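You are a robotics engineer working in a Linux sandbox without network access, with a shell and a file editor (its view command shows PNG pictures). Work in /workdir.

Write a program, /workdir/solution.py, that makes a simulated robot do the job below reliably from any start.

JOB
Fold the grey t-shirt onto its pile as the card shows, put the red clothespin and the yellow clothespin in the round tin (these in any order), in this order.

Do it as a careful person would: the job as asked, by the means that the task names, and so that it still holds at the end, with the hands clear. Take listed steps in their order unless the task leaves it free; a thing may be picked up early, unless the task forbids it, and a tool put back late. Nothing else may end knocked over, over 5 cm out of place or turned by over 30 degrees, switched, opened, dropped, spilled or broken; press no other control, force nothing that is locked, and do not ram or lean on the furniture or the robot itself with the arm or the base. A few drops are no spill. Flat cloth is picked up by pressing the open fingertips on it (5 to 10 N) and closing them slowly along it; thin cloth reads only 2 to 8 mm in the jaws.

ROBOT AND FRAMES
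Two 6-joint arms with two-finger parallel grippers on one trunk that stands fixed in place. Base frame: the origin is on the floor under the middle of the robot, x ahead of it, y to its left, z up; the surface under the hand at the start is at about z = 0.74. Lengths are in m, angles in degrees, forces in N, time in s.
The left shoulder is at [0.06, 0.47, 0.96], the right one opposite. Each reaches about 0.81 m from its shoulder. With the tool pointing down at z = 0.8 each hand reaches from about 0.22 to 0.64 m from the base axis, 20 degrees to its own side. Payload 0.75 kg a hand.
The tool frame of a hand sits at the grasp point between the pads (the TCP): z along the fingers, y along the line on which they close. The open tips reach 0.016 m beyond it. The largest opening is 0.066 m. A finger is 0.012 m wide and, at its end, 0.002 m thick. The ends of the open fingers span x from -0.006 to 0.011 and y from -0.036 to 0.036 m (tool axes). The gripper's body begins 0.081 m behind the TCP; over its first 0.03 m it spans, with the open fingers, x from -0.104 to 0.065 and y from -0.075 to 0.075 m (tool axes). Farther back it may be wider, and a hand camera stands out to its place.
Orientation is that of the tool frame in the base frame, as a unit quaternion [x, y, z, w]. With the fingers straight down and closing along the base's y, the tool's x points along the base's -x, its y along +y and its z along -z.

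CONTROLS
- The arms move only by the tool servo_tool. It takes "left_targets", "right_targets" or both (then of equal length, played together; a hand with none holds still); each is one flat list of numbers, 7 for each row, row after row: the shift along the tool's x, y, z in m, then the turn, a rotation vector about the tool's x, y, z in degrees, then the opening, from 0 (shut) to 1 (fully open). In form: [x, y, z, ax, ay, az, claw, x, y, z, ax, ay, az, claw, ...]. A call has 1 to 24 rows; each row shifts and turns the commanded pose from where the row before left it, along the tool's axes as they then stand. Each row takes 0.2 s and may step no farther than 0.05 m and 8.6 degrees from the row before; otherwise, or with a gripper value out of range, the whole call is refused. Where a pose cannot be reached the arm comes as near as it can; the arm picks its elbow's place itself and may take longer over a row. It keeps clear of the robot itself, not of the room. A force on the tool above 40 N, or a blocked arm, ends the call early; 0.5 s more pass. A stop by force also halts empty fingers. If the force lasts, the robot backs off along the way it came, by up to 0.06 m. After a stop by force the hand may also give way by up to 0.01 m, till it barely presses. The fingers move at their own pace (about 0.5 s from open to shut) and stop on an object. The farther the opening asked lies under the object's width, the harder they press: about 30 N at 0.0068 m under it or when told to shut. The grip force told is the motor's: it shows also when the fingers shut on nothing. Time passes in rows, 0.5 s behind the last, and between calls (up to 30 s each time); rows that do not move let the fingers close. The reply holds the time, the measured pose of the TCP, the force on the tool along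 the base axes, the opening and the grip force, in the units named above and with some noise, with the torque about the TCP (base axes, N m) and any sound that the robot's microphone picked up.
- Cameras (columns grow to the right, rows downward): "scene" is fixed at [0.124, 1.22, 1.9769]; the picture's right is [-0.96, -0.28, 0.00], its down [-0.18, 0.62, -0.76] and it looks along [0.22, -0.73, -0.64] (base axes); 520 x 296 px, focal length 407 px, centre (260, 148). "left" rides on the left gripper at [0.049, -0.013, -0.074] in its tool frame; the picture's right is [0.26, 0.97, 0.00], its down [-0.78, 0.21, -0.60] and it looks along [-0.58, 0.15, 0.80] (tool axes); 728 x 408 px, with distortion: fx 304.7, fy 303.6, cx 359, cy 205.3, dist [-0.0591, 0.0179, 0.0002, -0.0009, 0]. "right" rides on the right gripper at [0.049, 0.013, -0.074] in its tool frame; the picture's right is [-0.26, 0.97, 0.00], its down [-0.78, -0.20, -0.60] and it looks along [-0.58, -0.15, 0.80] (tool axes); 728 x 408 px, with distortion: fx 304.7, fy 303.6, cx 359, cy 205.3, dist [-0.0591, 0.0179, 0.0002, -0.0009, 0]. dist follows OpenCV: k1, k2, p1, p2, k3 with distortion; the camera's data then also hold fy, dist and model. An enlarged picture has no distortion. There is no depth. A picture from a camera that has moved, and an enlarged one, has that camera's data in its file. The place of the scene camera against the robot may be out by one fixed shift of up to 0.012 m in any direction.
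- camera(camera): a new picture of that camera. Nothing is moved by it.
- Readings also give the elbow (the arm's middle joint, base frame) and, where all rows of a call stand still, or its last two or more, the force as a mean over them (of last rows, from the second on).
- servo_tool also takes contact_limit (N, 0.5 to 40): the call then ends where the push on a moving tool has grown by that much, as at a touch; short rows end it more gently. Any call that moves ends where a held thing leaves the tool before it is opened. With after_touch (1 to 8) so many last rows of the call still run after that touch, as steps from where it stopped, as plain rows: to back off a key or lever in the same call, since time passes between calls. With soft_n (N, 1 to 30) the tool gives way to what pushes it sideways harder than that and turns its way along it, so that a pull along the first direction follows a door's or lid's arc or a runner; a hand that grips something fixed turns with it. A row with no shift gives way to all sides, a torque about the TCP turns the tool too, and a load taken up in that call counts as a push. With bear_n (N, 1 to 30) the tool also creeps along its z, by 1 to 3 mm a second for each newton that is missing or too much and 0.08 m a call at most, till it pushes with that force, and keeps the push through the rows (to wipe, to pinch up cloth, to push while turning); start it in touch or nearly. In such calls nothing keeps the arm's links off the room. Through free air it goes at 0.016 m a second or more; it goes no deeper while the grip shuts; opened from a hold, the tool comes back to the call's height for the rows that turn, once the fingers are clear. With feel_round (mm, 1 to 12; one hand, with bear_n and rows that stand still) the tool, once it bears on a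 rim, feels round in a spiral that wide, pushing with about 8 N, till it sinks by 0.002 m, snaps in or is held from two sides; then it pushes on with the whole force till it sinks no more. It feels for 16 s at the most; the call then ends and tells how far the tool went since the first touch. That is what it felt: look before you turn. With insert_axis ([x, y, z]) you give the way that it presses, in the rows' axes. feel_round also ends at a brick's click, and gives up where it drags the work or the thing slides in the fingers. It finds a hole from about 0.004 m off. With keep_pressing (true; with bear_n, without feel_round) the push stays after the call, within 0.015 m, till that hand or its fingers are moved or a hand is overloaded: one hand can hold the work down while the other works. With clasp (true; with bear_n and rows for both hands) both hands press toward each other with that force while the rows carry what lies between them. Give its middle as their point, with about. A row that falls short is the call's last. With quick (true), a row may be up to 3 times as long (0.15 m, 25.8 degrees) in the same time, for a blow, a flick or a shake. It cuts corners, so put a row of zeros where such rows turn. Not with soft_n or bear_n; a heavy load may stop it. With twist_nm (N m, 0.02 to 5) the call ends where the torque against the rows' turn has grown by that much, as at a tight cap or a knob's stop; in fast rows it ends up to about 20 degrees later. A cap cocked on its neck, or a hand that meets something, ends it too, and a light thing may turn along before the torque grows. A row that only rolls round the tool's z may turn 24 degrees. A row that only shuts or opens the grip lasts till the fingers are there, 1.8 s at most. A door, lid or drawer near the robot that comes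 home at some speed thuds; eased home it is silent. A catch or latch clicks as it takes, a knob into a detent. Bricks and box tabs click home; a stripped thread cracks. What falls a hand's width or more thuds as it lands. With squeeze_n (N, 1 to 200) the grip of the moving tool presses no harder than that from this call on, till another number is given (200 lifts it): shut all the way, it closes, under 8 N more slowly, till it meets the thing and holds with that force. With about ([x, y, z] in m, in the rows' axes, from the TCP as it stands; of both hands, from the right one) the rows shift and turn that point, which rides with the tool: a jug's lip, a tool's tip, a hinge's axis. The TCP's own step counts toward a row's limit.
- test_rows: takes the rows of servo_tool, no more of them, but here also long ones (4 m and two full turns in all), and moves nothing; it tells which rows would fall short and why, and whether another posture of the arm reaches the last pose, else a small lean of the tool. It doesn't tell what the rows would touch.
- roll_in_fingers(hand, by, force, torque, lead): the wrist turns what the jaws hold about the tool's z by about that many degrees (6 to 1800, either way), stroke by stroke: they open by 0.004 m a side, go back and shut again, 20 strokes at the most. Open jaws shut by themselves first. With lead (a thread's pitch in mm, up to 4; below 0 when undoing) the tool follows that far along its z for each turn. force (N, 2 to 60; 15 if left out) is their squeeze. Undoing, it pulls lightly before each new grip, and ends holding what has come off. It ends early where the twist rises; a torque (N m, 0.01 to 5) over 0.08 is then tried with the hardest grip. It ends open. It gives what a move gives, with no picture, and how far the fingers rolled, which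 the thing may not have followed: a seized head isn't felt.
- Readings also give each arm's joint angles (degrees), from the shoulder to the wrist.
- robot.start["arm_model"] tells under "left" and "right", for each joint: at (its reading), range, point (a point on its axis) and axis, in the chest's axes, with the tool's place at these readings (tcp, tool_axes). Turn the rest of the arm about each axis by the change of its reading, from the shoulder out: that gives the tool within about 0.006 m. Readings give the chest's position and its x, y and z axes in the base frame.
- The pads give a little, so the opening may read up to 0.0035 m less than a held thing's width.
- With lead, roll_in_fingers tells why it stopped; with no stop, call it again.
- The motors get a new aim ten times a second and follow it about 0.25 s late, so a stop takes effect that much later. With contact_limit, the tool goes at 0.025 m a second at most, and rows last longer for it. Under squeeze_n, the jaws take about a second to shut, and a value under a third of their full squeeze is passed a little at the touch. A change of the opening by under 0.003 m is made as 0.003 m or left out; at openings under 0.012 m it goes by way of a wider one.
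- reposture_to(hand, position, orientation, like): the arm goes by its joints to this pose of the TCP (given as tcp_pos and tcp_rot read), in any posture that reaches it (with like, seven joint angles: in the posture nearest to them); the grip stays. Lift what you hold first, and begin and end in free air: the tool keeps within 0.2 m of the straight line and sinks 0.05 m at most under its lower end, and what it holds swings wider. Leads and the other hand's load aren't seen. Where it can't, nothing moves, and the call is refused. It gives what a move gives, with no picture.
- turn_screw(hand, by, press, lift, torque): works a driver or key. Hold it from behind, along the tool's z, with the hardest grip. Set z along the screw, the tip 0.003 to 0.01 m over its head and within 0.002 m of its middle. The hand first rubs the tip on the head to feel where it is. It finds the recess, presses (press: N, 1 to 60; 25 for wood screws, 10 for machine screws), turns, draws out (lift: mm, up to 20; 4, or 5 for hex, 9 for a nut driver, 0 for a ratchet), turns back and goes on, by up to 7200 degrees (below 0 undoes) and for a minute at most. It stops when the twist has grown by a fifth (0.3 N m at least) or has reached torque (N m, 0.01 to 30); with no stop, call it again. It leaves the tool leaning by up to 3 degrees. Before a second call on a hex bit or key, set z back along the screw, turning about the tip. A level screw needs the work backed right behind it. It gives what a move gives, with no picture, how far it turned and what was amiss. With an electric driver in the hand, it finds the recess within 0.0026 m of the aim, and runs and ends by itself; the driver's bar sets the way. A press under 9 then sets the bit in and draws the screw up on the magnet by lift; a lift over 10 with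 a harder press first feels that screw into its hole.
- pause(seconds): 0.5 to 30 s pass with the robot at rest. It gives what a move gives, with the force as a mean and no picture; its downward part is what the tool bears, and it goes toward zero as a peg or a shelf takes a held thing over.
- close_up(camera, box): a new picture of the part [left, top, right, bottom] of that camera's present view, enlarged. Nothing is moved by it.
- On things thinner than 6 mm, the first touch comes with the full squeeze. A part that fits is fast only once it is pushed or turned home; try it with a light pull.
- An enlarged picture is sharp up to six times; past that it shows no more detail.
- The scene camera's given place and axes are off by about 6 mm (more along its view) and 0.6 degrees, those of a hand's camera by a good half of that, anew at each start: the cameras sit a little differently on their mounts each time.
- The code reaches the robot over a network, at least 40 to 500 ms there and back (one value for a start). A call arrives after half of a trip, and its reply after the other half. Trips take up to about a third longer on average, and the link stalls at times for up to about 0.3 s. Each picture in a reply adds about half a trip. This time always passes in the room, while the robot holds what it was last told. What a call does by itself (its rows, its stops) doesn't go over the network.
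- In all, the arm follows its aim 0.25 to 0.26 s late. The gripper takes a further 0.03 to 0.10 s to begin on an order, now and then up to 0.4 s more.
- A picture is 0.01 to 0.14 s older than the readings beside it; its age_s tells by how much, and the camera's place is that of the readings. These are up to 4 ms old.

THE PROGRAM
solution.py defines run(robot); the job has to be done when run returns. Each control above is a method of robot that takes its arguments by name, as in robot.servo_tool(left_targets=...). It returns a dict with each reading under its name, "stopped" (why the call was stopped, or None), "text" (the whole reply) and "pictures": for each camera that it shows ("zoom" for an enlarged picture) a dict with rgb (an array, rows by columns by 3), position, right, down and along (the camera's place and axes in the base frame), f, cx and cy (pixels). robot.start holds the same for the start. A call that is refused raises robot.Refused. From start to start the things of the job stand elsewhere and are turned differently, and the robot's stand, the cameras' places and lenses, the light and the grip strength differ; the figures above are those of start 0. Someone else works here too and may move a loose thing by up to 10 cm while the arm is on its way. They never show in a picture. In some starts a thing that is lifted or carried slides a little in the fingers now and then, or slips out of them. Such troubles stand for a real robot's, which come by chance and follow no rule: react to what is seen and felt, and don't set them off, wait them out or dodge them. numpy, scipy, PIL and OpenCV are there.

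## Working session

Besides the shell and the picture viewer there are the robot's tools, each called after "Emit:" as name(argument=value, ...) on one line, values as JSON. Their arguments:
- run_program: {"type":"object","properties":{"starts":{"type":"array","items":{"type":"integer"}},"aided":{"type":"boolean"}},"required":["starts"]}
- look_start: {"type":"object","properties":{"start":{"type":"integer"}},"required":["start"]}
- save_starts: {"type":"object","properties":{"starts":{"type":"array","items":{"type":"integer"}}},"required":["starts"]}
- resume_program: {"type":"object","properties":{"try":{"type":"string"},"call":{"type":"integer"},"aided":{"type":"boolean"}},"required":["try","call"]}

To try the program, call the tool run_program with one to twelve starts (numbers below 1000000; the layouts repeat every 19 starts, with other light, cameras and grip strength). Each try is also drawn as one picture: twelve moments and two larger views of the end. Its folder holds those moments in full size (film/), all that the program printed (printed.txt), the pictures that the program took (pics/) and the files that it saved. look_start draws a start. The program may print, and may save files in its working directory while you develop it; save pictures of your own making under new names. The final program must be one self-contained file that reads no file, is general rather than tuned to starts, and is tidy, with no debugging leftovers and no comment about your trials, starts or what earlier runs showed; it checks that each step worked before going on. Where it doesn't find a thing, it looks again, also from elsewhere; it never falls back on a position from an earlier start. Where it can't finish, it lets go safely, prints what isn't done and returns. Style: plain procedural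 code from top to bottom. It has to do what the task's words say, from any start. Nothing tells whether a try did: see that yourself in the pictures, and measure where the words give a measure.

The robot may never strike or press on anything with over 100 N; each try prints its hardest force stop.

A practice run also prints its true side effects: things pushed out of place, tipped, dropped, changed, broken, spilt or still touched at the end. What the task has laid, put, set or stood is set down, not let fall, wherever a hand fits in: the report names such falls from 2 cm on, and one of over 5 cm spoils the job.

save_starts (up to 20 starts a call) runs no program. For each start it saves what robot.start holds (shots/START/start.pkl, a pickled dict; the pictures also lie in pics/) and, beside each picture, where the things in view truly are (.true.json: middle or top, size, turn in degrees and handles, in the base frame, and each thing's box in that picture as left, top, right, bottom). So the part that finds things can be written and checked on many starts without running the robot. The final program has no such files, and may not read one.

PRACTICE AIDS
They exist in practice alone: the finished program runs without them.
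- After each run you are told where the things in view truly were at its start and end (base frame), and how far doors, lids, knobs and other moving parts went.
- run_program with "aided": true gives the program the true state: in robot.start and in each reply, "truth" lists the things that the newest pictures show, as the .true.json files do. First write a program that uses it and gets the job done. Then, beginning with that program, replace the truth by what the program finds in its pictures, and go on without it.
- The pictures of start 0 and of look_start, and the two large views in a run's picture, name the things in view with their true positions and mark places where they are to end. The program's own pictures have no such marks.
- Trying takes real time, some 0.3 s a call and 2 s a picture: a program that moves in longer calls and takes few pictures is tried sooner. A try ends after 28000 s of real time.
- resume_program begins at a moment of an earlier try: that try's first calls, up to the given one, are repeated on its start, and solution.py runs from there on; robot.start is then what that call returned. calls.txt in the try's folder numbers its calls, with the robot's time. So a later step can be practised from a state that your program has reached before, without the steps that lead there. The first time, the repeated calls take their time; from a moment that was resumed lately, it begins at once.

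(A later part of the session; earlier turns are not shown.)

```bash
cd /workdir && cat src/c_things.py src/d_cloth.py
```

```text
# ---------------------------------------------------------------- the tin and the clothespins

WORK_AREA = np.array([(0.1, -0.31), (0.6, -0.31), (0.72, -0.22), (0.72, 0.16), (0.58, 0.26), (0.1, 0.29)])


def opening(hand):
    return S["reply"][hand + "_opening"]


def height(hand):
    return fingertips(*where(hand))[2] - TABLE


def span(hand, xy):
    """Level distance from a shoulder."""
    return np.linalg.norm(np.asarray(xy)[..., :2] - SHOULDER[hand][:2], axis=-1)


def tips_at(xy, above, R, grip=None):
    """Waypoint with the fingertips so far above a place on the table."""
    return tcp_for(at(xy, TABLE + above), R), R, grip


def rise(hands, above):
    """Take the hands straight up till the fingertips are at least so high."""
    low = {h: (S["aim"][h][0] + (above - height(h)) * UP, None, None) for h in hands if height(h) < above - 0.02}
    if low:
        move(low)


def stand_back(hand):
    """Bring a hand out of the other one's way."""
    if SIDE[hand] * S["aim"][hand][0][1] < 0.36 or height(hand) < 0.12:
        rise([hand], 0.15)
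        move({hand: (vec(0.3, 0.42 * SIDE[hand], 1.05), tool(90), 1.0)})


def obstacles(*ignored):
    blocked = ~S["table"] | S["tall"] | S["pile"]["mask"] | S["heap"]
    for name, (middle, _) in S["things"].items():
        if name not in ignored:
            blocked |= spot_of(middle, SIZE[name])
    return blocked


def look_for(name, hand):
    """Find a thing afresh: from close by, else from above, else from all round."""
    stand_back(other(hand))
    found = find_thing(look_at(hand, S["things"][name][0], 0.36), name)
    for postures in ([OVERVIEW], SURVEY[2:8]):
        if found is None:
            found = find_thing([view for q in postures for view in views_from(q)], name)
    if found is not None:
        S["things"][name] = found
    return found is not None


def plan_carry(name, goal, steepest=44):
    """Hand, place of the grip against the thing's middle, and the tool's axes at both ends; or None.

    The tin is taken by its wall and keeps its heading; a clothespin is taken across its middle.
    """
    start, turn = S["things"][name]
    if name in PINS:
        grips = [(turn + side + off, 0) for side in (90, -90) for off in (0, -12, 12)]
        swings, above = sorted(range(-180, 180, 15), key=abs), 0.0
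    else:
        grips = [(closing, side) for closing in range(0, 360, 12) for side in (1, -1)]
        swings, above = [0], 0.025
    for tilt, lean in itertools.product((0, 8, 14), sorted(range(-28, steepest + 1, 4), key=abs)):
        plans = []
        for hand, (closing, side) in itertools.product(HANDS, grips):
            R = tipped(tool(closing, lean, closing - 90), tilt, 180)
            offset = side * (TIN_RADIUS - 0.002) * toward(closing)
            first = tips_at(start + offset, above, R)[:2]
            if max(span(hand, start), span(hand, goal)) > 0.75 or not (reaches(hand, *first) and clears_stand(*first)):
                continue
            for swing in swings:
                last = tips_at(goal + offset, above, spin(2, swing) @ R)[:2]
                if reaches(hand, *last) and clears_stand(*last):
                    rolls = joints_for(hand, *first)[5], joints_for(hand, *last)[5]
                    skew = abs(wrap(closing - turn - 90, 180)) if name in PINS else 0
                    cost = max(np.abs(rolls)) + abs(rolls[0] - rolls[1]) + 8 * skew + 200 * span(hand, goal)
                    plans.append((cost, hand, offset, R, last[1]))
                    break
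        if plans:
            return min(plans, key=lambda plan: plan[0])[1:]
    return None


def lower_to(hand, xy, above, R, grip, rows=()):
    """Bring the fingertips down to a height over a place, making up for the arm's lag."""
    move({hand: tips_at(xy, above + 0.035, R)}, {hand: tips_at(xy, above + 0.02, R), "step": 0.015})
    p = tips_at(xy, above, R)[0] + np.clip(lag(hand), -0.012, 0.012)
    return move({hand: (p, R, None), "step": 0.01}, {"rows": 1}, {hand: (None, None, grip)}, *rows)


def carry(name, goal, plan, drop=0.0, over=0.02):
    """Take a thing to a place, so far over the table, and set it down. Returns False if it got lost."""
    hand, offset, first, last = plan
    start = S["things"][name][0]
    above = 0.003 if name in PINS else TIN_RIM - TABLE - 0.022
    move({hand: tips_at(start + offset, 0.13, first, 0.6)})
    held = lower_to(hand, start + offset, above, first, 0.0) and (name not in PINS or opening(hand) > 0.006)
    if held:
        held = move({hand: tips_at(start + offset, above + over, first), "step": 0.02},
                    {hand: tips_at(goal + offset, above + over, last), "step": 0.03})
        held = held and (name not in PINS or opening(hand) > 0.006)
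    if held:
        if over > 0.04:
            move({hand: tips_at(goal + offset + lag(hand)[:2], above + drop + 0.03, last), "step": 0.02})
        p = tips_at(goal + offset, above + drop, last)[0] + np.clip(lag(hand), -0.01, 0.01) * vec(1, 1, 0) - 0.004 * UP
        move({hand: (p, last, None), "step": 0.01}, {"rows": 2})
        S["things"][name] = goal, S["things"][name][1] + heading(last[:2, 1]) - heading(first[:2, 1])
    p, R, _ = S["aim"][hand]
    move({hand: (None, None, 0.42)}, {hand: (p - 0.07 * R[:, 2], R, None), "step": 0.025},
         {hand: (p - 0.07 * R[:, 2] + 0.08 * UP, R, 0.6)})
    return held


def way_to(name, goal, blocked):
    """The next place to take a thing to: the goal itself, or a corner or change of hands on the way."""
    start = S["things"][name][0]
    room = clearance(blocked)
    need = min(SIZE[name] + 0.015, value_at(room, start), value_at(room, goal)) - 0.003
    open_places = (room > SIZE[name] + 0.01) & (GRID[..., 0] > 0.28) & ~spot_of(start, 0.08)
    stops = np.vstack([goal, GRID[::10, ::10][open_places[::10, ::10]]])
    shares = np.linspace(0, 1, 25)[:, None, None]
    detour = np.arange(len(stops)) > 0
    cost = 0.1 * detour
    for end in (start, goal):
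        tight = np.maximum(need - value_at(room, end + shares * (stops - end)).min(0), 0)
        stretch = np.min([np.maximum(span(h, stops), span(h, end)) + 0.1 * np.maximum(span(h, stops) - 0.6, 0) * detour
                          for h in HANDS], axis=0)
        cost = cost + np.linalg.norm(stops - end, axis=1) + (50 if name == "tin" else 0.5) * tight
        cost = cost + 2 * np.maximum(stretch - 0.6, 0) * np.where(detour, 1.5, 1) + 50 * np.maximum(stretch - 0.715, 0)
    return stops[np.argmin(cost)]


def nearer_hand(*places):
    return min(HANDS, key=lambda h: max(span(h, xy) for xy in places))


def bring(name, goal, near_enough=0.025):
    """Move a thing over the table to a place, leg by leg, looking at it before and after each."""
    hand = nearer_hand(S["things"][name][0], goal)
    for _ in range(6):
        if not look_for(name, hand):
            return False
        start = S["things"][name][0]
        if length(goal - start) < near_enough:
            return True
        blocked = obstacles(name)
        stop = way_to(name, goal, blocked)
        plan = plan_carry(name, stop)
        while plan is None and length(stop - start) > 0.03:
            stop = stop + 0.015 * unit(start - stop)
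            plan = plan_carry(name, stop)
        if plan is None:
            return False
        hand = plan[0]
        stand_back(other(hand))
        line = start + np.linspace(0, 1, 25)[:, None] * (stop - start)
        free = name == "tin" or value_at(clearance(blocked & S["table"]), line).min() > 0.04
        carry(name, stop, plan, over=0.02 if free else 0.11)
    return False


def parking_place(name, taken, *ignored):
    """A place for a thing that is well clear of the area that the shirt needs."""
    start, size = S["things"][name][0], SIZE[name]
    places = GRID[::5, ::5][np.all(GRID[::5, ::5] > (0.28, -0.81), axis=2)]
    aside = value_at(clearance(taken), places) - size
    room = value_at(clearance(obstacles(name, *ignored) & S["table"]), places) - size
    edge = value_at(clearance(~S["table"]), places) - size
    stretch = np.min([span(h, places) for h in HANDS], axis=0)
    direct = np.min([np.maximum(span(h, places), span(h, start)) for h in HANDS], axis=0) < 0.715
    score = (np.minimum(aside, 0.05) + 0.25 * np.minimum(aside, 0.1) + 2 * np.minimum(room, 0.03)
             + 4 * np.minimum(edge, 0.01) + 0.02 * direct + 0.015 * (places[:, 1] > 0.1)
             - 0.04 * np.linalg.norm(places - start, axis=1)
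             - 0.3 * np.maximum(stretch - 0.62, 0) - 9 * np.maximum(stretch - 0.71, 0) - (stretch < 0.22))
    return places[np.argmax(score)]


def clear_work_area():
    """Put the clothespins and the tin aside, so that the shirt can be spread."""
    taken = patch(WORK_AREA + (0, S["spot"][1])) | S["pile"]["mask"] | S["tall"]
    home = S["things"]["tin"][0]
    place = parking_place("tin", taken, *PINS)
    corner = way_to("tin", place, obstacles("tin", *PINS))
    lane = cv2.polylines(np.zeros(taken.shape, np.uint8), [cell_of([home, corner, place])], False, 1) > 0
    for pin in sorted(PINS, key=lambda pin: -S["things"][pin][0][1]):
        bring(pin, parking_place(pin, taken | grown(lane, TIN_RADIUS - 0.02) | spot_of(place, TIN_RADIUS), "tin"))
    if look_for("tin", nearer_hand(home)):
        S["tin home"] = S["things"]["tin"][0]
        bring("tin", place, 0.02)


def is_in_tin(pin):
    """Look down into the tin for a clothespin."""
    middle = S["things"]["tin"][0]
    hand = nearer_hand(middle)
    stand_back(other(hand))
    c = chart(look_at(hand, middle, 0.36)[0], TIN_RIM)
    return area(c[pin] & c["seen"] & spot_of(middle, TIN_RADIUS)) > 0.0001


def put_in_tin(pin, onto):
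    """Set a clothespin down in the tin, on a floor so high; it changes hands on the way if need be."""
    for _ in range(5):
        if not look_for(pin, nearer_hand(S["things"][pin][0])):
            return is_in_tin(pin)
        plan = plan_carry(pin, S["things"]["tin"][0], steepest=28)
        if plan is None:
            bring(pin, handover_place(pin))
            continue
        if not look_for("tin", plan[0]) or not look_for(pin, plan[0]):
            continue
        plan = plan_carry(pin, S["things"]["tin"][0], steepest=28)
        if plan and carry(pin, S["things"]["tin"][0], plan, drop=onto, over=0.1) and is_in_tin(pin):
            return True
    return False


def handover_place(pin):
    """A free place for a clothespin from which the hand nearer to the tin can take it upright."""
    hand, start = nearer_hand(S["things"]["tin"][0]), S["things"][pin][0]
    places = GRID[::5, ::5][GRID[::5, ::5, 0] > 0.29]
    room = value_at(clearance(obstacles(pin)), places)
    cost = np.maximum(span(hand, places), span(nearer_hand(start), places)) + 5 * np.maximum(0.08 - room, 0)
    return places[np.argmin(cost + (np.linalg.norm(places - start, axis=1) < 0.04))]
# ---------------------------------------------------------------- handling cloth

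JOINT_STIFFNESS = vec(150, 150, 150, 50, 50, 50)


def pinch_axes(hand, xy, closing, slack):
    """Tool axes for a pinch: the closing line level and near a heading, the tool as upright as can be."""
    choices = []
    outward = xy + 0.008 * toward(bearing(hand, xy))
    for off, flip in itertools.product(range(-slack, slack + 1, 10), (0, 180)):
        turn = closing + off + flip
        for lean in sorted(range(-27, 40, 3), key=abs):
            R = tool(turn, lean, turn - 90)
            p = tips_at(outward, 0.0, R)[0]
            if reaches(hand, p, R) and clears_stand(tips_at(xy, -0.01, R)[0], R):
                choices.append((abs(lean) + 30 * abs(off) / max(slack, 1) + 0.12 * abs(joints_for(hand, p, R)[5]), R))
                break
    return min(choices, key=lambda choice: choice[0])[1] if choices else None


def pressing(hand, p, R, force):
    """The change of aim that makes the soft arm press its fingertips straight down."""
    q, step = joints_for(hand, p, R), 0.01
    slope = np.array([fingertips(*pose_of(hand, q + e)) - fingertips(p, R) for e in step * np.eye(6)]) / np.radians(step)
    give = slope.T @ (slope[:, 2] / JOINT_STIFFNESS)
    return -give / give[2] * np.clip(force * give[2], 0.001 * force, 0.004 * force)


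def holds(*hands):
    return all(0.0012 < opening(h) < 0.02 for h in hands)


def try_pinch(grips, width, force, floor):
    axes = {h: pinch_axes(h, *grip) for h, grip in grips.items()}
    if any(R is None for R in axes.values()):
        return

    def level(above):
        return {h: tips_at(grips[h][0], floor + above, axes[h], width) for h in grips}

    way = [level(0.11)] if max(height(h) for h in grips) > floor + 0.07 else []
    if not move(*way, level(0.04), level(0.022)):
        return
    press = {}
    for h in grips:
        p = level(0.0)[h][0]
        press[h] = p + np.clip(lag(h), -0.012, 0.012) + pressing(h, p, axes[h], force)
        S["closing"][h], S["axes"][h] = heading(axes[h][:2, 1]), axes[h]
    lift = dict({h: (level(0.03)[h][0], None, 0.0) for h in grips}, rows=2)
    if not move(dict({h: (press[h] + 0.002 * UP, None, None) for h in grips}, rows=3), {"rows": 1},
                dict({h: (press[h], None, 0.1) for h in grips}, rows=5), {h: (None, None, 0.0) for h in grips}, lift):
        move({h: (None, None, 0.0) for h in grips}, lift)


def pinch(grips, width=0.6, floor=0.0):
    """Press open fingertips on the cloth at {hand: (place, closing heading, slack)}, shut them slowly, lift a little."""
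    for more, force in ((0.0, 6.0), (0.15, 8.0)):
        try_pinch(grips, min(width + more, 1.0), force, floor)
        grips = {h: grip for h, grip in grips.items() if not holds(h)}
        if not grips:
            return True
    return False


def held_at(hand, xy, above, lean=0.0, azimuth=0.0, turn=0.0):
    return tips_at(xy, above, tool(S["closing"][hand] + turn, lean, azimuth))


def mirror_turn(hand, axis):
    """How far a pinch turns when its cloth is folded over a line with this heading."""
    return 2 * wrap(axis - S["closing"][hand] + 90, 180)


def tips_of(hand):
    return fingertips(*where(hand))[:2]


def let_go(*hands):
    """Open the fingers and take them up out of the cloth."""
    out = {h: S["aim"][h][0] - 0.035 * S["aim"][h][1][:, 2] for h in hands}
    move(dict({h: (S["aim"][h][0] + 0.002 * UP, None, 0.4) for h in hands}, rows=2),
         dict({h: (out[h], None, None) for h in hands}, rows=2), {h: (out[h] + 0.09 * UP, None, None) for h in hands})


def put_down():
    """Lay whatever the hands still hold onto the middle of the table, and let go."""
    hands = [h for h in HANDS if holds(h)]
    if hands and max(height(h) for h in hands) > 0.08:
        if len(hands) == 1:
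            rise([other(hands[0])], 0.15)
            move({other(hands[0]): posture(other(hands[0]), ASIDE)})
        move(*[{h: held_at(h, (x, 0.12 * SIDE[h] * (len(hands) - 1)), above) for h in hands}
               for x, above in ((0.45, 0.5), (0.58, 0.35), (0.33, 0.02))])
    let_go(*[h for h in HANDS if opening(h) < 0.02 or height(h) < 0.08])


def just_inside(mask, point, inset=0.022):
    """A pinch a little way in from a point of the outline."""
    inward = unit(GRID[mask & spot_of(point, 0.05)].mean(0) - point)
    return point + inset * inward, heading(inward) + 90, 90


def outermost(mask, direction):
    points = outline(mask)
    return points[np.argmax(points @ toward(direction))]


def hands_apart():
    return length(tips_of("left") - tips_of("right"))


def lay(width, depths, middle):
    """Hang the shirt taut between both hands and draw it over the table toward the robot, which spreads it.

    It hangs down between the two depths; the middle between the hands is at the given y.
    """
    end = S["spot"][0]

    def line(x, above):
        return {h: held_at(h, (x, middle + SIDE[h] * width / 2), above) for h in HANDS}

    knee = end + 1.35 * depths[0]
    return move(line(max(knee + 0.02, end + 1.1 * depths[1]), depths[1] + 0.03), {"rows": 2}) and holds(*HANDS) \
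        and move(line(knee, depths[0]), line(end + 0.04, 0.045), dict(line(end, 0.015), rows=2)) and holds(*HANDS)


def turn_with_cloth():
    """The hands are to turn as the line between them turns across the table."""
    for hand in HANDS:
        S["closing"][hand] += wrap(90 - heading(tips_of("left") - tips_of("right")))
```

```bash
cd /workdir && cat src/e_shirt.py src/f_run.py
```

```text
# ---------------------------------------------------------------- spreading the shirt

FOLDED_WIDTH = 0.208
# Where the shirt is pinched, in the pattern: a fold uses up a little cloth.
FOLD_LINE = np.array([(0.122, 0.424), (0.11, 0.018)])
SHOULDER_SPOT = vec(0.185, 0.395)
HEM_EDGE = [(0.05, 0.0), HEM_CORNER, (HEM_CORNER[0], 0.14)]
STRETCH = 0.022
# The collar's heading and the left hand's place in the pattern, by the corner that lies farthest.
DIAGONALS = {"hem": (132, (0.14, 0.39)), "other sleeve": (48, (-0.155, 0.385)), "own sleeve": (-39, (-0.12, 0.085))}
V = {}


def take_from_heap(shirt):
    """Draw the heap's leftmost lobe, a sleeve, out of it; the left hand takes it by the shoulder."""
    grip = just_inside(shirt["mask"], outermost(shirt["mask"], 85))
    hand = "left" if span("left", grip[0]) < 0.67 else "right"
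    goal = vec(0.39, 0.07 if hand == "right" else min(grip[0][1] + 0.19, S["left"] - 0.08))
    if not pinch({hand: grip}):
        return False
    move({hand: held_at(hand, goal + 0.02 * unit(grip[0] - goal), 0.05)}, {hand: held_at(hand, goal, 0.015)})
    let_go(hand)
    shirt = see_shirt(*HANDS)
    if shirt is None:
        return False
    points = outline(shirt["mask"])
    tip = points[np.argmin(np.linalg.norm(points - goal - 0.03 * unit(goal - grip[0]), axis=1))]
    points = points[np.abs(np.linalg.norm(points - tip, axis=1) - 0.1) < 0.003]
    return len(points) > 0 and pinch({"left": just_inside(shirt["mask"], points[np.argmax(points[:, 0])], 0.016)})


def take_corner(shirt):
    """The left hand takes the farthest corner that it reaches."""
    for direction in range(15, 100, 15):
        grip = just_inside(shirt["mask"], outermost(shirt["mask"], direction))
        if span("left", grip[0]) < 0.68:
            return pinch({"left": grip})
    return take_from_heap(shirt)


def take_tail():
    """Hang the shirt from the left hand and drag it out; the right hand takes the end that trails.

    Gives the length of cloth between the hands, or None.
    """
    drag = [{"left": held_at("left", xy, above), "step": 0.04}
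            for xy, above in (((0.38, -0.08), 0.54), ((0.38, -0.02), 0.47), ((0.39, 0.19), 0.42), ((0.4, 0.31), 0.3))]
    drag[-1]["right"] = posture("right", OVERVIEW)
    if not move({"left": held_at("left", (0.38, -0.08), 0.63), "right": posture("right", ASIDE)}, {"rows": 3}, *drag):
        return None
    shirt = see_shirt("right")
    if shirt is None or not holds("left"):
        return None
    tail = outermost(shirt["mask"], -105)
    if tail[1] > 0.16 or not pinch({"right": just_inside(shirt["mask"], tail)}):
        return None
    return min(length(fingertips(*where("left")) - at(tail, TABLE)) + 0.01, 0.52)


def far_corner(shirt, tip):
    """Which corner of the shirt lies farthest after a lay by a diagonal, and the match that tells it."""
    fits = {}
    for corner, (collar, held) in DIAGONALS.items():
        fit = fit_pattern(shirt, range(collar - 12, collar + 13, 3), tip[0] - 0.15)
        fits[corner] = dict(fit, gap=fit["gap"] + 0.05 * length(in_pattern(fit, tips_of("left")) - held))
    corner = min(fits, key=lambda corner: fits[corner]["gap"])
    return corner if fits[corner]["gap"] < 0.015 else None, fits[corner]


def open_out(shirt):
    """From a heap, lay the shirt out with its collar to the left.

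    Hung by a shoulder it trails the opposite hem corner. Laid by these two it shows the other hem
    corner or the other sleeve. Laid by a shoulder and the hem corner below it, it lies open.
    """
    if not (take_from_heap if area(shirt["mask"]) < 0.055 else take_corner)(shirt):
        return
    for _ in range(4):
        width = take_tail()
        if width is None or not lay(width, (0.24, 0.31), S["spot"][1] - 0.04):
            return
        let_go("right")
        shirt = see_shirt("right")
        if shirt is None or not holds("left"):
            return
        mask = shirt["mask"]
        tip = outermost(mask, 0)
        corner, fit = far_corner(shirt, tip)
        S["face up"] = corner != "hem" and shows_print(shirt)
        if corner == "hem":
            grips = {"right": just_inside(mask, tip)}
        else:
            let_go("left")
            grips = {"left": just_inside(mask, outermost(mask, 15))}
        if corner in ("other sleeve", "own sleeve"):
            side = vec(np.sign(fit["up"][1]), 1)
            fit = fit_part(shirt, fit, side * TOP_EDGE)
            grips["left"] = on_pattern(fit, side * SHOULDER_SPOT), heading(fit["up"]) + 90, 90
        if corner == "other sleeve":
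            grips["right"] = just_inside(mask, outermost(mask, -110))
        if not pinch(grips):
            return
        if "right" in grips:
            lay_by_side(hands_apart(), S["spot"][1])
            return


def shows_print(shirt):
    return area(shirt["print"]) > 0.0001


def lay_by_side(width, middle):
    """Lay the shirt, held at a shoulder and at the hem, with its collar to the left. This turns it over."""
    turn_with_cloth()
    laid = lay(width + STRETCH, (0.27, 0.385), middle)
    if laid:
        S["face up"] = not S["face up"]
        let_go(*HANDS)
    return laid


# ---------------------------------------------------------------- folding

def in_pattern(fit, points):
    return (np.asarray(points) - fit["hem"]) @ np.array([-across(fit["up"]), fit["up"]]).T


def turn_over(shirt, fit):
    """Lift the shirt by its far fold line and lay it on its other face, with that side folded in."""
    parts = {"left": fit_part(shirt, fit, TOP_EDGE), "right": fit_part(shirt, fit, HEM_EDGE)}
    grips = {h: (on_pattern(parts[h], point), heading(parts[h]["up"]) + 90, 10) for h, point in zip(HANDS, FOLD_LINE)}
    return pinch(grips) and lay_by_side(length(FOLD_LINE[0] - FOLD_LINE[1]), max(S["spot"][1], 0.038))


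def near_fold(shirt, fit):
    """Two points of the near fold, at the hem and at the shoulder; None if it isn't straight and in its place."""
    sideways, along = in_pattern(fit, outline(shirt["mask"])).T
    edge = (sideways < 0) & (along > 0.04) & (along < 0.41)
    if edge.sum() < 100:
        return None
    line = np.polyfit(along[edge], sideways[edge], 1)
    ends = np.array([(np.polyval(line, a), a) for a in (0.0, 0.45)])
    crooked = np.percentile(np.abs(np.polyval(line, along[edge]) - sideways[edge]), 95)
    if crooked > 0.015 or np.abs(ends[:, 0] + FOLDED_WIDTH / 2).max() > 0.035:
        return None
    return on_pattern(fit, ends)


def fold_far_side(shirt, fit, near_edge):
    """Take the far sleeve and hem corner and fold them in."""
    up = unit(near_edge[1] - near_edge[0])
    inward = across(up)
    spot, closing, width = V["sleeve"]
    grips = {"left": (on_pattern(fit_part(shirt, fit, TOP_EDGE), spot), heading(up) + closing, 20),
             "right": (on_pattern(fit_part(shirt, fit, HEM_EDGE), (0.157, 0.018)), heading(inward), 10)}
    if not pinch(grips, width):
        return False
    arms = {h: (near_edge[0] - grips[h][0]) @ inward - FOLDED_WIDTH - 0.009 for h in HANDS}

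    def swung(angle):
        c, s = toward(angle)
        w = {h: tips_at(grips[h][0] + arms[h] * (1 - c) * inward, 0.02 + V["arch"] * s * arms[h],
                        spin(2, mirror_turn(h, heading(up)) * angle / 180) @ S["axes"][h]) for h in HANDS}
        if angle == 180:
            w["left"] = w["left"][0] + V["sleeve release"] * at(-0.25 * inward, 1), *w["left"][1:]
        return w

    if not move(*[dict(swung(angle), step=0.03) for angle in range(45, 181, 45)]) or not holds(*HANDS):
        return False
    let_go(*HANDS)
    return True


def box_of(mask):
    """Middle, the way to the left end, length and width of the rectangle round a mask, and how well it is filled."""
    middle, size, angle = cv2.minAreaRect(outline(mask).astype(np.float32))
    turn = wrap(angle - 90, 90) + 90
    up = toward(turn)
    return {"middle": np.array(middle, float), "up": up, "length": np.ptp(outline(mask) @ up),
            "width": np.ptp(outline(mask) @ across(up)), "full": area(mask) / (size[0] * size[1])}


def end_of(mask, box, way):
    """The middle of the left (1) or right (-1) end of a folded shirt."""
    line = box["middle"] + way * np.arange(0, 0.3, CELL)[:, None] * box["up"]
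    return line[value_at(mask, line)][-1]


def hem_grips(shirt):
    box = box_of(shirt["mask"])
    up, hem = box["up"], end_of(shirt["mask"], box, -1)
    far = -across(up)
    points = GRID[shirt["mask"]] - hem
    edges = np.percentile(points[np.abs(points @ up - 0.04) < 0.015] @ far, (1, 99))
    near = hem + (edges[0] + 0.018) * far + 0.016 * up
    return up, {"left": (near + np.clip(span("left", near) - 0.685, 0, 0.03) * up, heading(up) - 32, 30),
                "right": (hem + (edges[1] - 0.022) * far + 0.015 * up, heading(up), 0)}


def hem_way(up, grips):
    # The lifted hem draws the collar along, till it lies 0.295 m from the hands.
    top = min(-0.17 - grips["left"][0][1], 0)
    goal = top + 0.295 - 0.06
    way = []
    for along, above, share in ((top, 0.1, 0.25), (top, 0.27, 0.5), (0.55 * top + 0.45 * goal, 0.175, 0.7),
                                (0.2 * top + 0.8 * goal, 0.09, 0.9), (goal, 0.028, 1.0)):
        way.append({h: held_at(h, grips[h][0] + along * up, above, (30 - 6 * share ** 3) * (h == "left"), -60,
                               V["hem turn"] * share * mirror_turn(h, heading(up) - 90)) for h in HANDS})
    return [dict(w, step=0.035) for w in way]


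def fold_hem(shirt):
    """Lift the hem by its corners, which draws the collar within reach, and lay it up to the collar."""
    up, grips = hem_grips(shirt)
    if not pinch(grips) or not move(*hem_way(up, grips)) or not holds(*HANDS):
        return False
    let_go(*HANDS)
    return True


PILE_TOP, PILE_LENGTH = 0.041, 0.244


def over_pile(xy, above, lean, azimuth):
    """Waypoint for the right hand so high over the pile, leaning as much of the wish as it can."""
    for less in range(int(lean), -1, -3):
        p, R, _ = held_at("right", xy, PILE_TOP + above, less, azimuth)
        if clears_stand(p, R) and reaches("right", p - 0.02 * at(toward(bearing("right", p)), 0), R):
            break
    return {"right": (p, R, None), "step": 0.03}


def put_on_pile(shirt):
    """Take the folded shirt by its fold, turn it over as it hangs and draw it onto the pile."""
    box = box_of(shirt["mask"])
    up, fold = box["up"], end_of(shirt["mask"], box, -1)
    collar = S["pile"]["collar"]
    far_edge = S["pile"]["middle"] + box["length"] / 2 * collar
    if not pinch({"right": (fold + V["inset"] * up, heading(up), 0)}, width=V["width"], floor=0.003):
        return False
    hang = box["length"] - V["inset"] - 0.033 * V["width"] + 0.015
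    way = [{"right": held_at("right", fold + 0.45 * hang * up, 0.7 * hang), "step": 0.035},
           {"right": held_at("right", fold + 0.55 * hang * up, hang + 0.1), "step": 0.035}]
    S["closing"]["right"] += wrap(heading(-collar) - heading(up))
    way += [over_pile(far_edge + V["drag"] * collar, hang + 0.05, V["air lean"], heading(collar)), {"rows": 3}]
    if not move(*way) or not holds("right"):
        return False
    # Along this curve the hanging cloth stays taut, and its far end comes to lie at the pile's far edge.
    heights, spans = hang * vec(0.1, 0.4, 0.67, 0.89, 1.0), hang * vec(0.97, 0.81, 0.55, 0.2, 0.0)
    way = []
    for above in [h for h in heights[::-1] if h > V["release"] + 0.02] + [V["release"]]:
        share = (hang - above) / (hang - V["release"])
        xy = far_edge + (V["drag"] * (1 - share) - np.interp(above, heights, spans)) * collar
        way.append(over_pile(xy, above, V["air lean"] + share * (V["pile lean"] - V["air lean"]), heading(collar)))
    move(*way)
    let_go("right")
    return True


def fold_shirt():
    """Spread the shirt, fold it as the card shows and put it on its pile."""
    S["face up"], on_fold_line = False, False
    for _ in range(12):
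        put_down()
        shirt = see_shirt(*HANDS)
        if shirt is None:
            return False
        fit = fit_pattern(shirt, range(70, 115, 2), S["spot"][0] + 0.08)
        S["face up"] |= shows_print(shirt)
        near_edge = on_fold_line and not S["face up"] and fit["gap"] < 0.008 and near_fold(shirt, fit)
        on_fold_line = False
        if isinstance(near_edge, np.ndarray):
            if finish_folding(shirt, fit, near_edge):
                return True
        elif fit["gap"] < 0.014 and fit["edge"] > 0.5:
            on_fold_line = turn_over(shirt, fit)
        else:
            open_out(shirt)
    return False


def finish_folding(shirt, fit, near_edge):
    if not fold_far_side(shirt, fit, near_edge):
        return False
    shirt = see_shirt(*HANDS)
    if shirt is None or not fold_hem(shirt):
        return False
    shirt = see_shirt(*HANDS)
    return shirt is not None and put_on_pile(shirt)
# ---------------------------------------------------------------- the job

def run(robot):
    begin(robot)
    missing = survey()
    if missing:
        print("Nothing done; not found:", ", ".join(missing))
        return
    clear_work_area()
    if not fold_shirt():
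        print("The shirt is not folded onto its pile.")
    put_down()
    S["heap"] = S["pile"]["mask"]
    if "tin home" in S and not bring("tin", S["tin home"]):
        print("The tin is not back in its place.")
    onto = 0.004
    for pin in PINS:
        if put_in_tin(pin, onto):
            del S["things"][pin]
            onto += 0.011
        else:
            print("The", pin, "clothespin is not in the tin.")
    rise(HANDS, 0.2)
```

```bash
cd /workdir && cat dev/dbg.py dev/wrap.py dev/var1.py dev/build.sh
```

```text
# ---- development only
import os, pickle, time, json
_call = call
LOG = []
T0 = time.time()
def call(name, **arguments):
    t = time.time()
    reply = _call(name, **arguments)
    LOG.append((name, arguments, {k: v for k, v in reply.items() if k != "pictures"}, time.time() - t))
    if reply.get("truth"): S["truth"] = reply["truth"]
    if reply.get("stopped") or "out of reach" in reply.get("text", ""):
        note("STOP", name, reply.get("stopped"), reply["text"][:160].replace("\n", " "), reply["text"][-200:].replace("\n", " "))
    return reply
def note(*a):
    with np.printoptions(precision=4, suppress=True, linewidth=200), open("notes.txt", "a") as f:
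        print(f"#{len(LOG)} t={S['reply']['t']:.0f} real={time.time()-T0:.0f}", *a, file=f)
def keep(name, obj):
    pickle.dump(obj, open(f"{len(LOG):03d}_{name}.pkl", "wb"))
def startno():
    import re
    return int(re.search(r"start(\d+)", os.getcwd()).group(1))
def thing(name, truth=None):
    for t in truth or S["truth"]:
        if t["name"] == name: return t
def dump():
    pickle.dump(LOG, open("log.pkl", "wb"))
# ---- development wrappers
LIMIT = 4000
_call2 = call
def call(name, **a):
    if time.time() - T0 > LIMIT and not S.get("over"):
        S["over"] = 1; raise RuntimeError("time")
    return _call2(name, **a)
def tr(tag=""):
    t = [t for t in S.get("truth") or [] if t["name"] == "grey t-shirt"]
    if t: note(tag, {k: v for k, v in t[0].items() if k not in ("name", "box")})
def snap(tag, centre=(0.45, 0.0, 0.85), r=0.42):
    c = S["robot"].start["pictures"].get("scene") or S.get("scene")
    if c is None: c = call("camera", camera="scene")["pictures"]["scene"]
    S["scene"] = c
    d = (vec(*centre) - c["position"]) @ np.array([c["right"], c["down"], c["along"]]).T
    u, v, s = c["cx"] + c["f"] * d[0] / d[2], c["cy"] + c["f"] * d[1] / d[2], c["f"] * r / d[2]
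    H, W = c["rgb"].shape[:2]
    box = [int(max(u - s, 0)), int(max(v - 0.75 * s, 0)), int(min(u + s, W)), int(min(v + 0.75 * s, H))]
    try:
        im = call("close_up", camera="scene", box=box)["pictures"]["zoom"]["rgb"]
        cv2.imwrite(f"{len(LOG):03d}_{tag}.jpg", im[..., ::-1])
    except S["robot"].Refused as e: note("snap refused", e)
def state(): return {k: v for k, v in S.items() if k not in ("robot", "reply", "scene")}
_find_shirt = find_shirt
def find_shirt(views, *a, **k):
    if "things" in S: keep("see", (views, state())); tr("see")
    if S.get("snaps") == 2 and len(views) == 2: snap("flat", (0.42, 0.02, 0.75), 0.26)
    return _find_shirt(views, *a, **k)
def logged(name, show=lambda r: r, after=None):
    f = globals()[name]
    def g(*a, **k):
        note(">", name)
        r = f(*a, **k)
        note("<", name, show(r))
        if after: after()
        return r
    globals()[name] = g
_fit = fit_pattern
def fit_pattern(*a):
    f = _fit(*a)
    note("fit", round(heading(f["up"])), f["hem"], "gap", round(f["gap"], 4), "edge", round(f["edge"], 2), "print", round(area(a[0]["print"]), 4))
    return f
_try = try_pinch
def try_pinch(grips, *a):
    t = time.time(); _try(grips, *a)
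    note("pinch", a, "real", round(time.time() - t), [(h, g[0], round(S["closing"].get(h, 0)), "lean", round(np.degrees(np.arccos(min(1, -where(h)[1][2, 2])))), "op", opening(h), S["reply"][h + "_grasp_force"], "tips", fingertips(*where(h))) for h, g in grips.items()])
_move = move
def move(*way, **k):
    ok = _move(*way, **k)
    if k: return ok
    held = [h for h in HANDS if holds(h) and h in S["closing"] and S.get("snaps")]
    if held and any(h in w for w in way for h in held) and max(height(h) for h in held) > 0.15:
        p = np.mean([fingertips(*where(h)) for h in held], axis=0)
        snap("hang", (p[0], p[1], (p[2] + TABLE) / 2), 0.42 if len(held) > 1 else 0.28)
    return ok
_let_go = let_go
def let_go(*hands):
    if hands and S.get("snaps") == 2 and holds(*hands):
        p = np.mean([fingertips(*where(h)) for h in hands], axis=0); snap("release", p + (0.04, 0, 0), 0.3)
        note("release at", [fingertips(*where(h)) for h in hands], [opening(h) for h in hands])
    _let_go(*hands)
def see_pile():
    views = [v for q in (SURVEY[6], SURVEY[7]) for v in views_from(q, ["right"])] + look_at("right", S["pile"]["middle"], 0.45)
    keep("pile", (views, state())); tr("pile"); snap("pile", at(S["pile"]["middle"], 0.78), 0.2)
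def setsnaps(n): return lambda: S.update(snaps=n)
for n in ("take_from_heap", "take_corner", "take_tail", "open_out", "near_fold", "fold_far_side", "fold_hem", "box_of", "bring", "put_in_tin", "is_in_tin", "fold_shirt"): logged(n)
def touch_up():
    see_pile()
    c, m, side = S["pile"]["collar"], S["pile"]["middle"], across(S["pile"]["collar"])
    kind = V.get("extra")
    note("> extra", kind)
    def down(xy, force, grip):
        R = pinch_axes("right", xy, heading(side), 10)
        if R is None: return None
        lv = lambda a: {"right": tips_at(xy, PILE_TOP + a, R, grip)}
        move(lv(0.12), lv(0.06), lv(0.045))
        p = lv(0.012)["right"][0]
        return p + np.clip(lag("right"), -0.012, 0.012) + pressing("right", p, R, force), lv
    if kind == "open":
        r = down(m + 0.05 * c, 3.0, 0.0)
        if r:
            p, lv = r
            move({"right": (p, None, None), "rows": 3}, {"rows": 1}, {"right": (p + 0.002 * UP, None, 1.0), "rows": 5}, {"right": (p + 0.06 * UP, None, None), "rows": 2})
    elif kind == "wipe":
        for sgn in (1, -1):
            r = down(m + 0.05 * c + sgn * 0.02 * side, 0.5, 0.0)
            if r:
                p, lv = r
                move({"right": (p + 0.004 * UP, None, None), "rows": 3}, {"right": (p + 0.004 * UP + at(sgn * 0.06 * side, 0), None, None), "rows": 4}, {"right": (p + at(sgn * 0.07 * side, 0.06), None, None), "rows": 2})
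    if kind:
        rise(["right"], 0.2); see_pile()
logged("put_on_pile", after=touch_up)
logged("far_corner", lambda r: (r[0], r[1]["gap"]))
logged("clear_work_area", lambda r: S["things"], after=setsnaps(1))
_near = turn_over
def turn_over(*a):
    S["snaps"] = 2; note("> turn_over, face up", S["face up"]); r = _near(*a); note("< turn_over", r); return r
_lay = lay
def lay(*a):
    r = _lay(*a); note("lay", a, r, "apart %.3f" % hands_apart(), [(opening(h), S["reply"][h + "_force"]) for h in HANDS]); return r
_run = run
def run(robot):
    try:
        variant(startno()); _run(robot)
    except Exception:
        import traceback
        note(traceback.format_exc()); print("EXC")
    finally:
        dump()
STARTS = [0, 1, 2, 3, 4, 6, 7, 9, 11, 12, 15, 17]
def variant(k):
    i = (STARTS + [k]).index(k) % 12
    rows = [(1.0, .03, 0, 30, .05, .02), (.75, .02, 0, 30, .03, .06), (1.0, .03, 20, 30, .03, .06), (1.0, .02, 0, 30, .05, .06),
            (1.0, .04, 0, 30, .05, .02), (.75, .025, 20, 30, .05, .06), (1.0, .03, 0, 15, .03, .02), (1.0, .03, 0, 45, .03, .06),
            (.75, .03, 0, 0, .05, .02), (1.0, .02, 20, 45, .03, .02), (1.0, .03, 0, 0, .08, .04), (1.0, .04, 20, 30, .03, .04)]
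    V.update(zip(("width", "inset", "air lean", "pile lean", "release", "drag"), rows[i]))
    V["sleeve"] = [((0.25, 0.36), -90, 0.6), ((0.255, 0.36), -90, 0.45), ((0.252, 0.362), -35, 0.45)][i % 3]
    V["sleeve release"] = (0.0, 0.04)[i // 3 % 2]
    V["arch"] = (0.6, 0.85)[i // 6]
    V["hem turn"] = i % 2
    V["extra"] = ("open", "wipe")[i // 2 % 2]
    print(list(V.values()))
#!/bin/bash
# build.sh parts... -> solution.py
cd /workdir; : > solution.py; for f in "$@"; do cat $f >> solution.py; printf '\n\n' >> solution.py; done; python3 -m py_compile solution.py
```

```bash
cd /workdir && ls runs | tail -20; for k in 0 6 7 15; do ls runs/014_start$k | grep -E "pile|release" | tail -8 | tr '\n' ' '; echo; done; cat dev/big.py dev/big2.py dev/mont.py dev/seq.py; grep -h "pile {" runs/014_start{0,6,7,15}/notes.txt | cut -c1-600
```

```text
013_start4
013_start6
013_start7
013_start8
014_start0
014_start1
014_start11
014_start12
014_start15
014_start17
014_start2
014_start3
014_start4
014_start6
014_start7
014_start9
015_start11
015_start15
015_start2
015_start7
105_release.jpg 114_release.jpg 123_release.jpg 135_release.jpg 143_pile.pkl 144_pile.jpg 153_pile.pkl 154_pile.jpg 
117_release.jpg 127_release.jpg 138_release.jpg 150_release.jpg 158_pile.pkl 159_pile.jpg 168_pile.pkl 169_pile.jpg 
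142_release.jpg 151_release.jpg 161_release.jpg 173_release.jpg 181_pile.pkl 182_pile.jpg 193_pile.pkl 194_pile.jpg 
108_release.jpg 118_release.jpg 127_release.jpg 139_release.jpg 147_pile.pkl 148_pile.jpg 159_pile.pkl 160_pile.jpg 
import sys; sys.path.insert(0,'/workdir/dev')
from sheet import *
def fine(V,box,z=TABLE+.004,res=0.0007):
    X,Y=np.meshgrid(np.arange(box[1],box[0],-res),np.arange(box[3],box[2],-res),indexing='ij'); P=np.dstack([X,Y,X*0+z]); best=np.full(X.shape,9.); out=np.zeros(X.shape+(3,),np.uint8)
    for v in V:
        px,place=pixels_of(v,P); sl=np.hypot(X-place[0],Y-place[1])/(place[2]-z); ok=(cv2.remap(v['clear'],px,None,cv2.INTER_NEAREST)>0)&(sl<best)
        out[ok]=cv2.remap(v['picture']['rgb'],px,None,cv2.INTER_CUBIC)[ok]; best[ok]=sl[ok]
    out=(255*(out/255)**0.6).astype(np.uint8)[...,::-1].copy()
    for x in np.arange(np.ceil(box[0]/.05)*.05,box[1],.05):
        for y in np.arange(np.ceil(box[2]/.05)*.05,box[3],.05): cv2.circle(out,(int((box[3]-y)/res),int((box[1]-x)/res)),1,(0,0,255),-1)
        cv2.putText(out,'%.2f'%x,(0,int((box[1]-x)/res)+4),0,.4,(255,0,0),1)
    for y in np.arange(np.ceil(box[2]/.05)*.05,box[3],.05): cv2.putText(out,'%.2f'%y,(int((box[3]-y)/res)-14,10),0,.4,(255,0,0),1)
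    return out
if __name__=='__main__':
    ims=[]
    for a in sys.argv[1:]:
        r,k,t,*n=a.split(':'); ims.append(fine(load(r,k,t,int(n[0]) if n else 0),(.18,.72,-.3,.34)))
    mont(ims,'/workdir/v/a.png',2,ims[0].shape[1])
import sys; sys.path.insert(0,'/workdir/dev')
from big import *
box=eval(sys.argv[1]); res=float(sys.argv[2]); cols=int(sys.argv[3]); ims=[]
for a in sys.argv[4:]:
    r,k,t,*n=a.split(':'); V=load(r,k,t,int(n[0]) if n else 0)
    if V is None: continue
    b=box
    if len(box)==1:
        sh=find_shirt(V); m=GRID[sh['mask']].mean(0) if t!='pile' else S['pile']['middle']; b=(m[0]-box[0],m[0]+box[0],m[1]-box[0],m[1]+box[0])
    im=fine(V,b,res=res,z=TABLE+(.004 if t!='pile' else .055))
    tt=[t for t in S.get('truth',[]) if t['name']=='grey t-shirt']
    if tt and 'own_corners' in tt[0]:
        for p,col in zip(tt[0]['own_corners']+[tt[0]['neck']],[(255,0,0),(0,0,255),(0,200,255),(255,120,0),(0,255,0)]): cv2.circle(im,(int((b[3]-p[1])/res),int((b[1]-p[0])/res)),4,col[::-1],-1)
    cv2.putText(im,a,(40,30),0,.6,(0,0,255),2); ims.append(im)
mont(ims,'/workdir/v/a.png',cols,ims[0].shape[1])
import sys,cv2,numpy as np,glob,os
def mont(fs,out,cols=3,w=640):
    ims=[]
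    for f in fs:
        im=cv2.imread(f) if isinstance(f,str) else f
        if im is None: continue
        im=cv2.resize(im,(w,int(round(w*im.shape[0]/im.shape[1]))),interpolation=cv2.INTER_AREA if im.shape[1]>w else cv2.INTER_CUBIC)
        if isinstance(f,str): cv2.putText(im,f.replace('runs/','').replace('pics/','').replace('.png','').replace('/workdir/',''),(3,13),0,0.45,(0,255,0),1,cv2.LINE_AA)
        ims.append(im)
    H=max(i.shape[0] for i in ims)
    ims=[np.pad(i,((0,H-i.shape[0]),(0,0),(0,0))) for i in ims]
    while len(ims)%cols: ims.append(ims[0]*0)
    cv2.imwrite(out,np.vstack([np.hstack(ims[i:i+cols]) for i in range(0,len(ims),cols)]))
if __name__=='__main__':
    mont(sys.argv[3:],'/workdir/v/a.png',int(sys.argv[1]),int(sys.argv[2]))
"""seq.py run starts [w] [first] [count]: all 'see' charts of runs, one row a start"""
import sys; sys.path.insert(0,'/workdir/dev')
from sheet import *
run,ks=sys.argv[1],sys.argv[2].split(','); w=int(sys.argv[3]) if len(sys.argv)>3 else 240
a=int(sys.argv[4]) if len(sys.argv)>4 else 1; n=int(sys.argv[5]) if len(sys.argv)>5 else 8
ims=[]
for k in ks:
    fs=sorted(glob.glob(f'/workdir/runs/{run}_start{k}/*_see.pkl'))
    for i in range(a,a+n):
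        im=tile(run,k,'see',i,box=(.17,.75,-.34,.38))
        if i<len(fs): cv2.putText(im,'#'+os.path.basename(fs[i])[:3],(3,40),0,0.7,(0,0,255),2)
        ims.append(im)
mont(ims,'/workdir/v/a.png',int(sys.argv[6]) if len(sys.argv)>6 else n,w)
#143 t=317 real=2468 pile {'centre': [0.417, -0.488, 0.798], 'corners': [[0.519, -0.602, 0.777], [0.549, -0.425, 0.772], [0.329, -0.382, 0.8], [0.331, -0.587, 0.802]], 'top_z': 0.831, 'own_corners': [[0.522, -0.427, 0.795], [0.517, -0.603, 0.766], [0.463, -0.449, 0.815], [0.415, -0.516, 0.787]], 'lies_open': 0.27, 'neck': [0.534, -0.504, 0.786]}
#153 t=337 real=2567 pile {'centre': [0.417, -0.49, 0.796], 'corners': [[0.517, -0.606, 0.775], [0.553, -0.427, 0.775], [0.329, -0.382, 0.8], [0.32, -0.576, 0.809]], 'top_z': 0.83, 'own_corners': [[0.521, -0.429, 0.792], [0.516, -0.606, 0.763], [0.461, -0.449, 0.796], [0.416, -0.517, 0.787]], 'lies_open': 0.27, 'neck': [0.535, -0.508, 0.783]}
#158 t=355 real=2294 pile {'centre': [0.443, -0.456, 0.8], 'corners': [[0.345, -0.556, 0.798], [0.545, -0.547, 0.797], [0.541, -0.371, 0.78], [0.342, -0.361, 0.798]], 'top_z': 0.831, 'own_corners': [[0.545, -0.395, 0.77], [0.536, -0.544, 0.779], [0.515, -0.419, 0.813], [0.463, -0.468, 0.791]], 'lies_open': 0.27, 'neck': [0.55, -0.449, 0.789]}
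#168 t=376 real=2391 pile {'centre': [0.443, -0.462, 0.797], 'corners': [[0.34, -0.557, 0.803], [0.545, -0.557, 0.797], [0.541, -0.371, 0.78], [0.343, -0.363, 0.799]], 'top_z': 0.826, 'own_corners': [[0.545, -0.395, 0.769], [0.535, -0.55, 0.781], [0.508, -0.433, 0.808], [0.46, -0.476, 0.788]], 'lies_open': 0.28, 'neck': [0.547, -0.461, 0.79]}
#181 t=408 real=2474 pile {'centre': [0.445, -0.605, 0.798], 'corners': [[0.363, -0.707, 0.818], [0.564, -0.693, 0.791], [0.572, -0.529, 0.778], [0.332, -0.514, 0.804]], 'top_z': 0.831, 'own_corners': [[0.542, -0.548, 0.79], [0.56, -0.683, 0.789], [0.485, -0.563, 0.815], [0.451, -0.633, 0.786]], 'lies_open': 0.26, 'neck': [0.551, -0.599, 0.783]}
#193 t=432 real=2570 pile {'centre': [0.444, -0.586, 0.794], 'corners': [[0.373, -0.701, 0.807], [0.567, -0.695, 0.788], [0.555, -0.474, 0.78], [0.318, -0.514, 0.797]], 'top_z': 0.828, 'own_corners': [[0.53, -0.498, 0.788], [0.569, -0.684, 0.79], [0.477, -0.526, 0.798], [0.458, -0.621, 0.786]], 'lies_open': 0.29, 'neck': [0.561, -0.549, 0.783]}
#147 t=366 real=2363 pile {'centre': [0.4, -0.564, 0.799], 'corners': [[0.512, -0.65, 0.783], [0.537, -0.512, 0.804], [0.304, -0.449, 0.806], [0.316, -0.635, 0.814]], 'top_z': 0.844, 'own_corners': [[0.503, -0.532, 0.783], [0.502, -0.619, 0.784], [0.441, -0.532, 0.802], [0.405, -0.598, 0.789]], 'lies_open': 0.25, 'neck': [0.52, -0.561, 0.788]}
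#159 t=392 real=2478 pile {'centre': [0.4, -0.576, 0.795], 'corners': [[0.511, -0.674, 0.778], [0.532, -0.501, 0.783], [0.305, -0.461, 0.814], [0.303, -0.676, 0.802]], 'top_z': 0.824, 'own_corners': [[0.509, -0.514, 0.783], [0.499, -0.656, 0.784], [0.444, -0.54, 0.794], [0.406, -0.62, 0.787]], 'lies_open': 0.28, 'neck': [0.525, -0.567, 0.775]}
```

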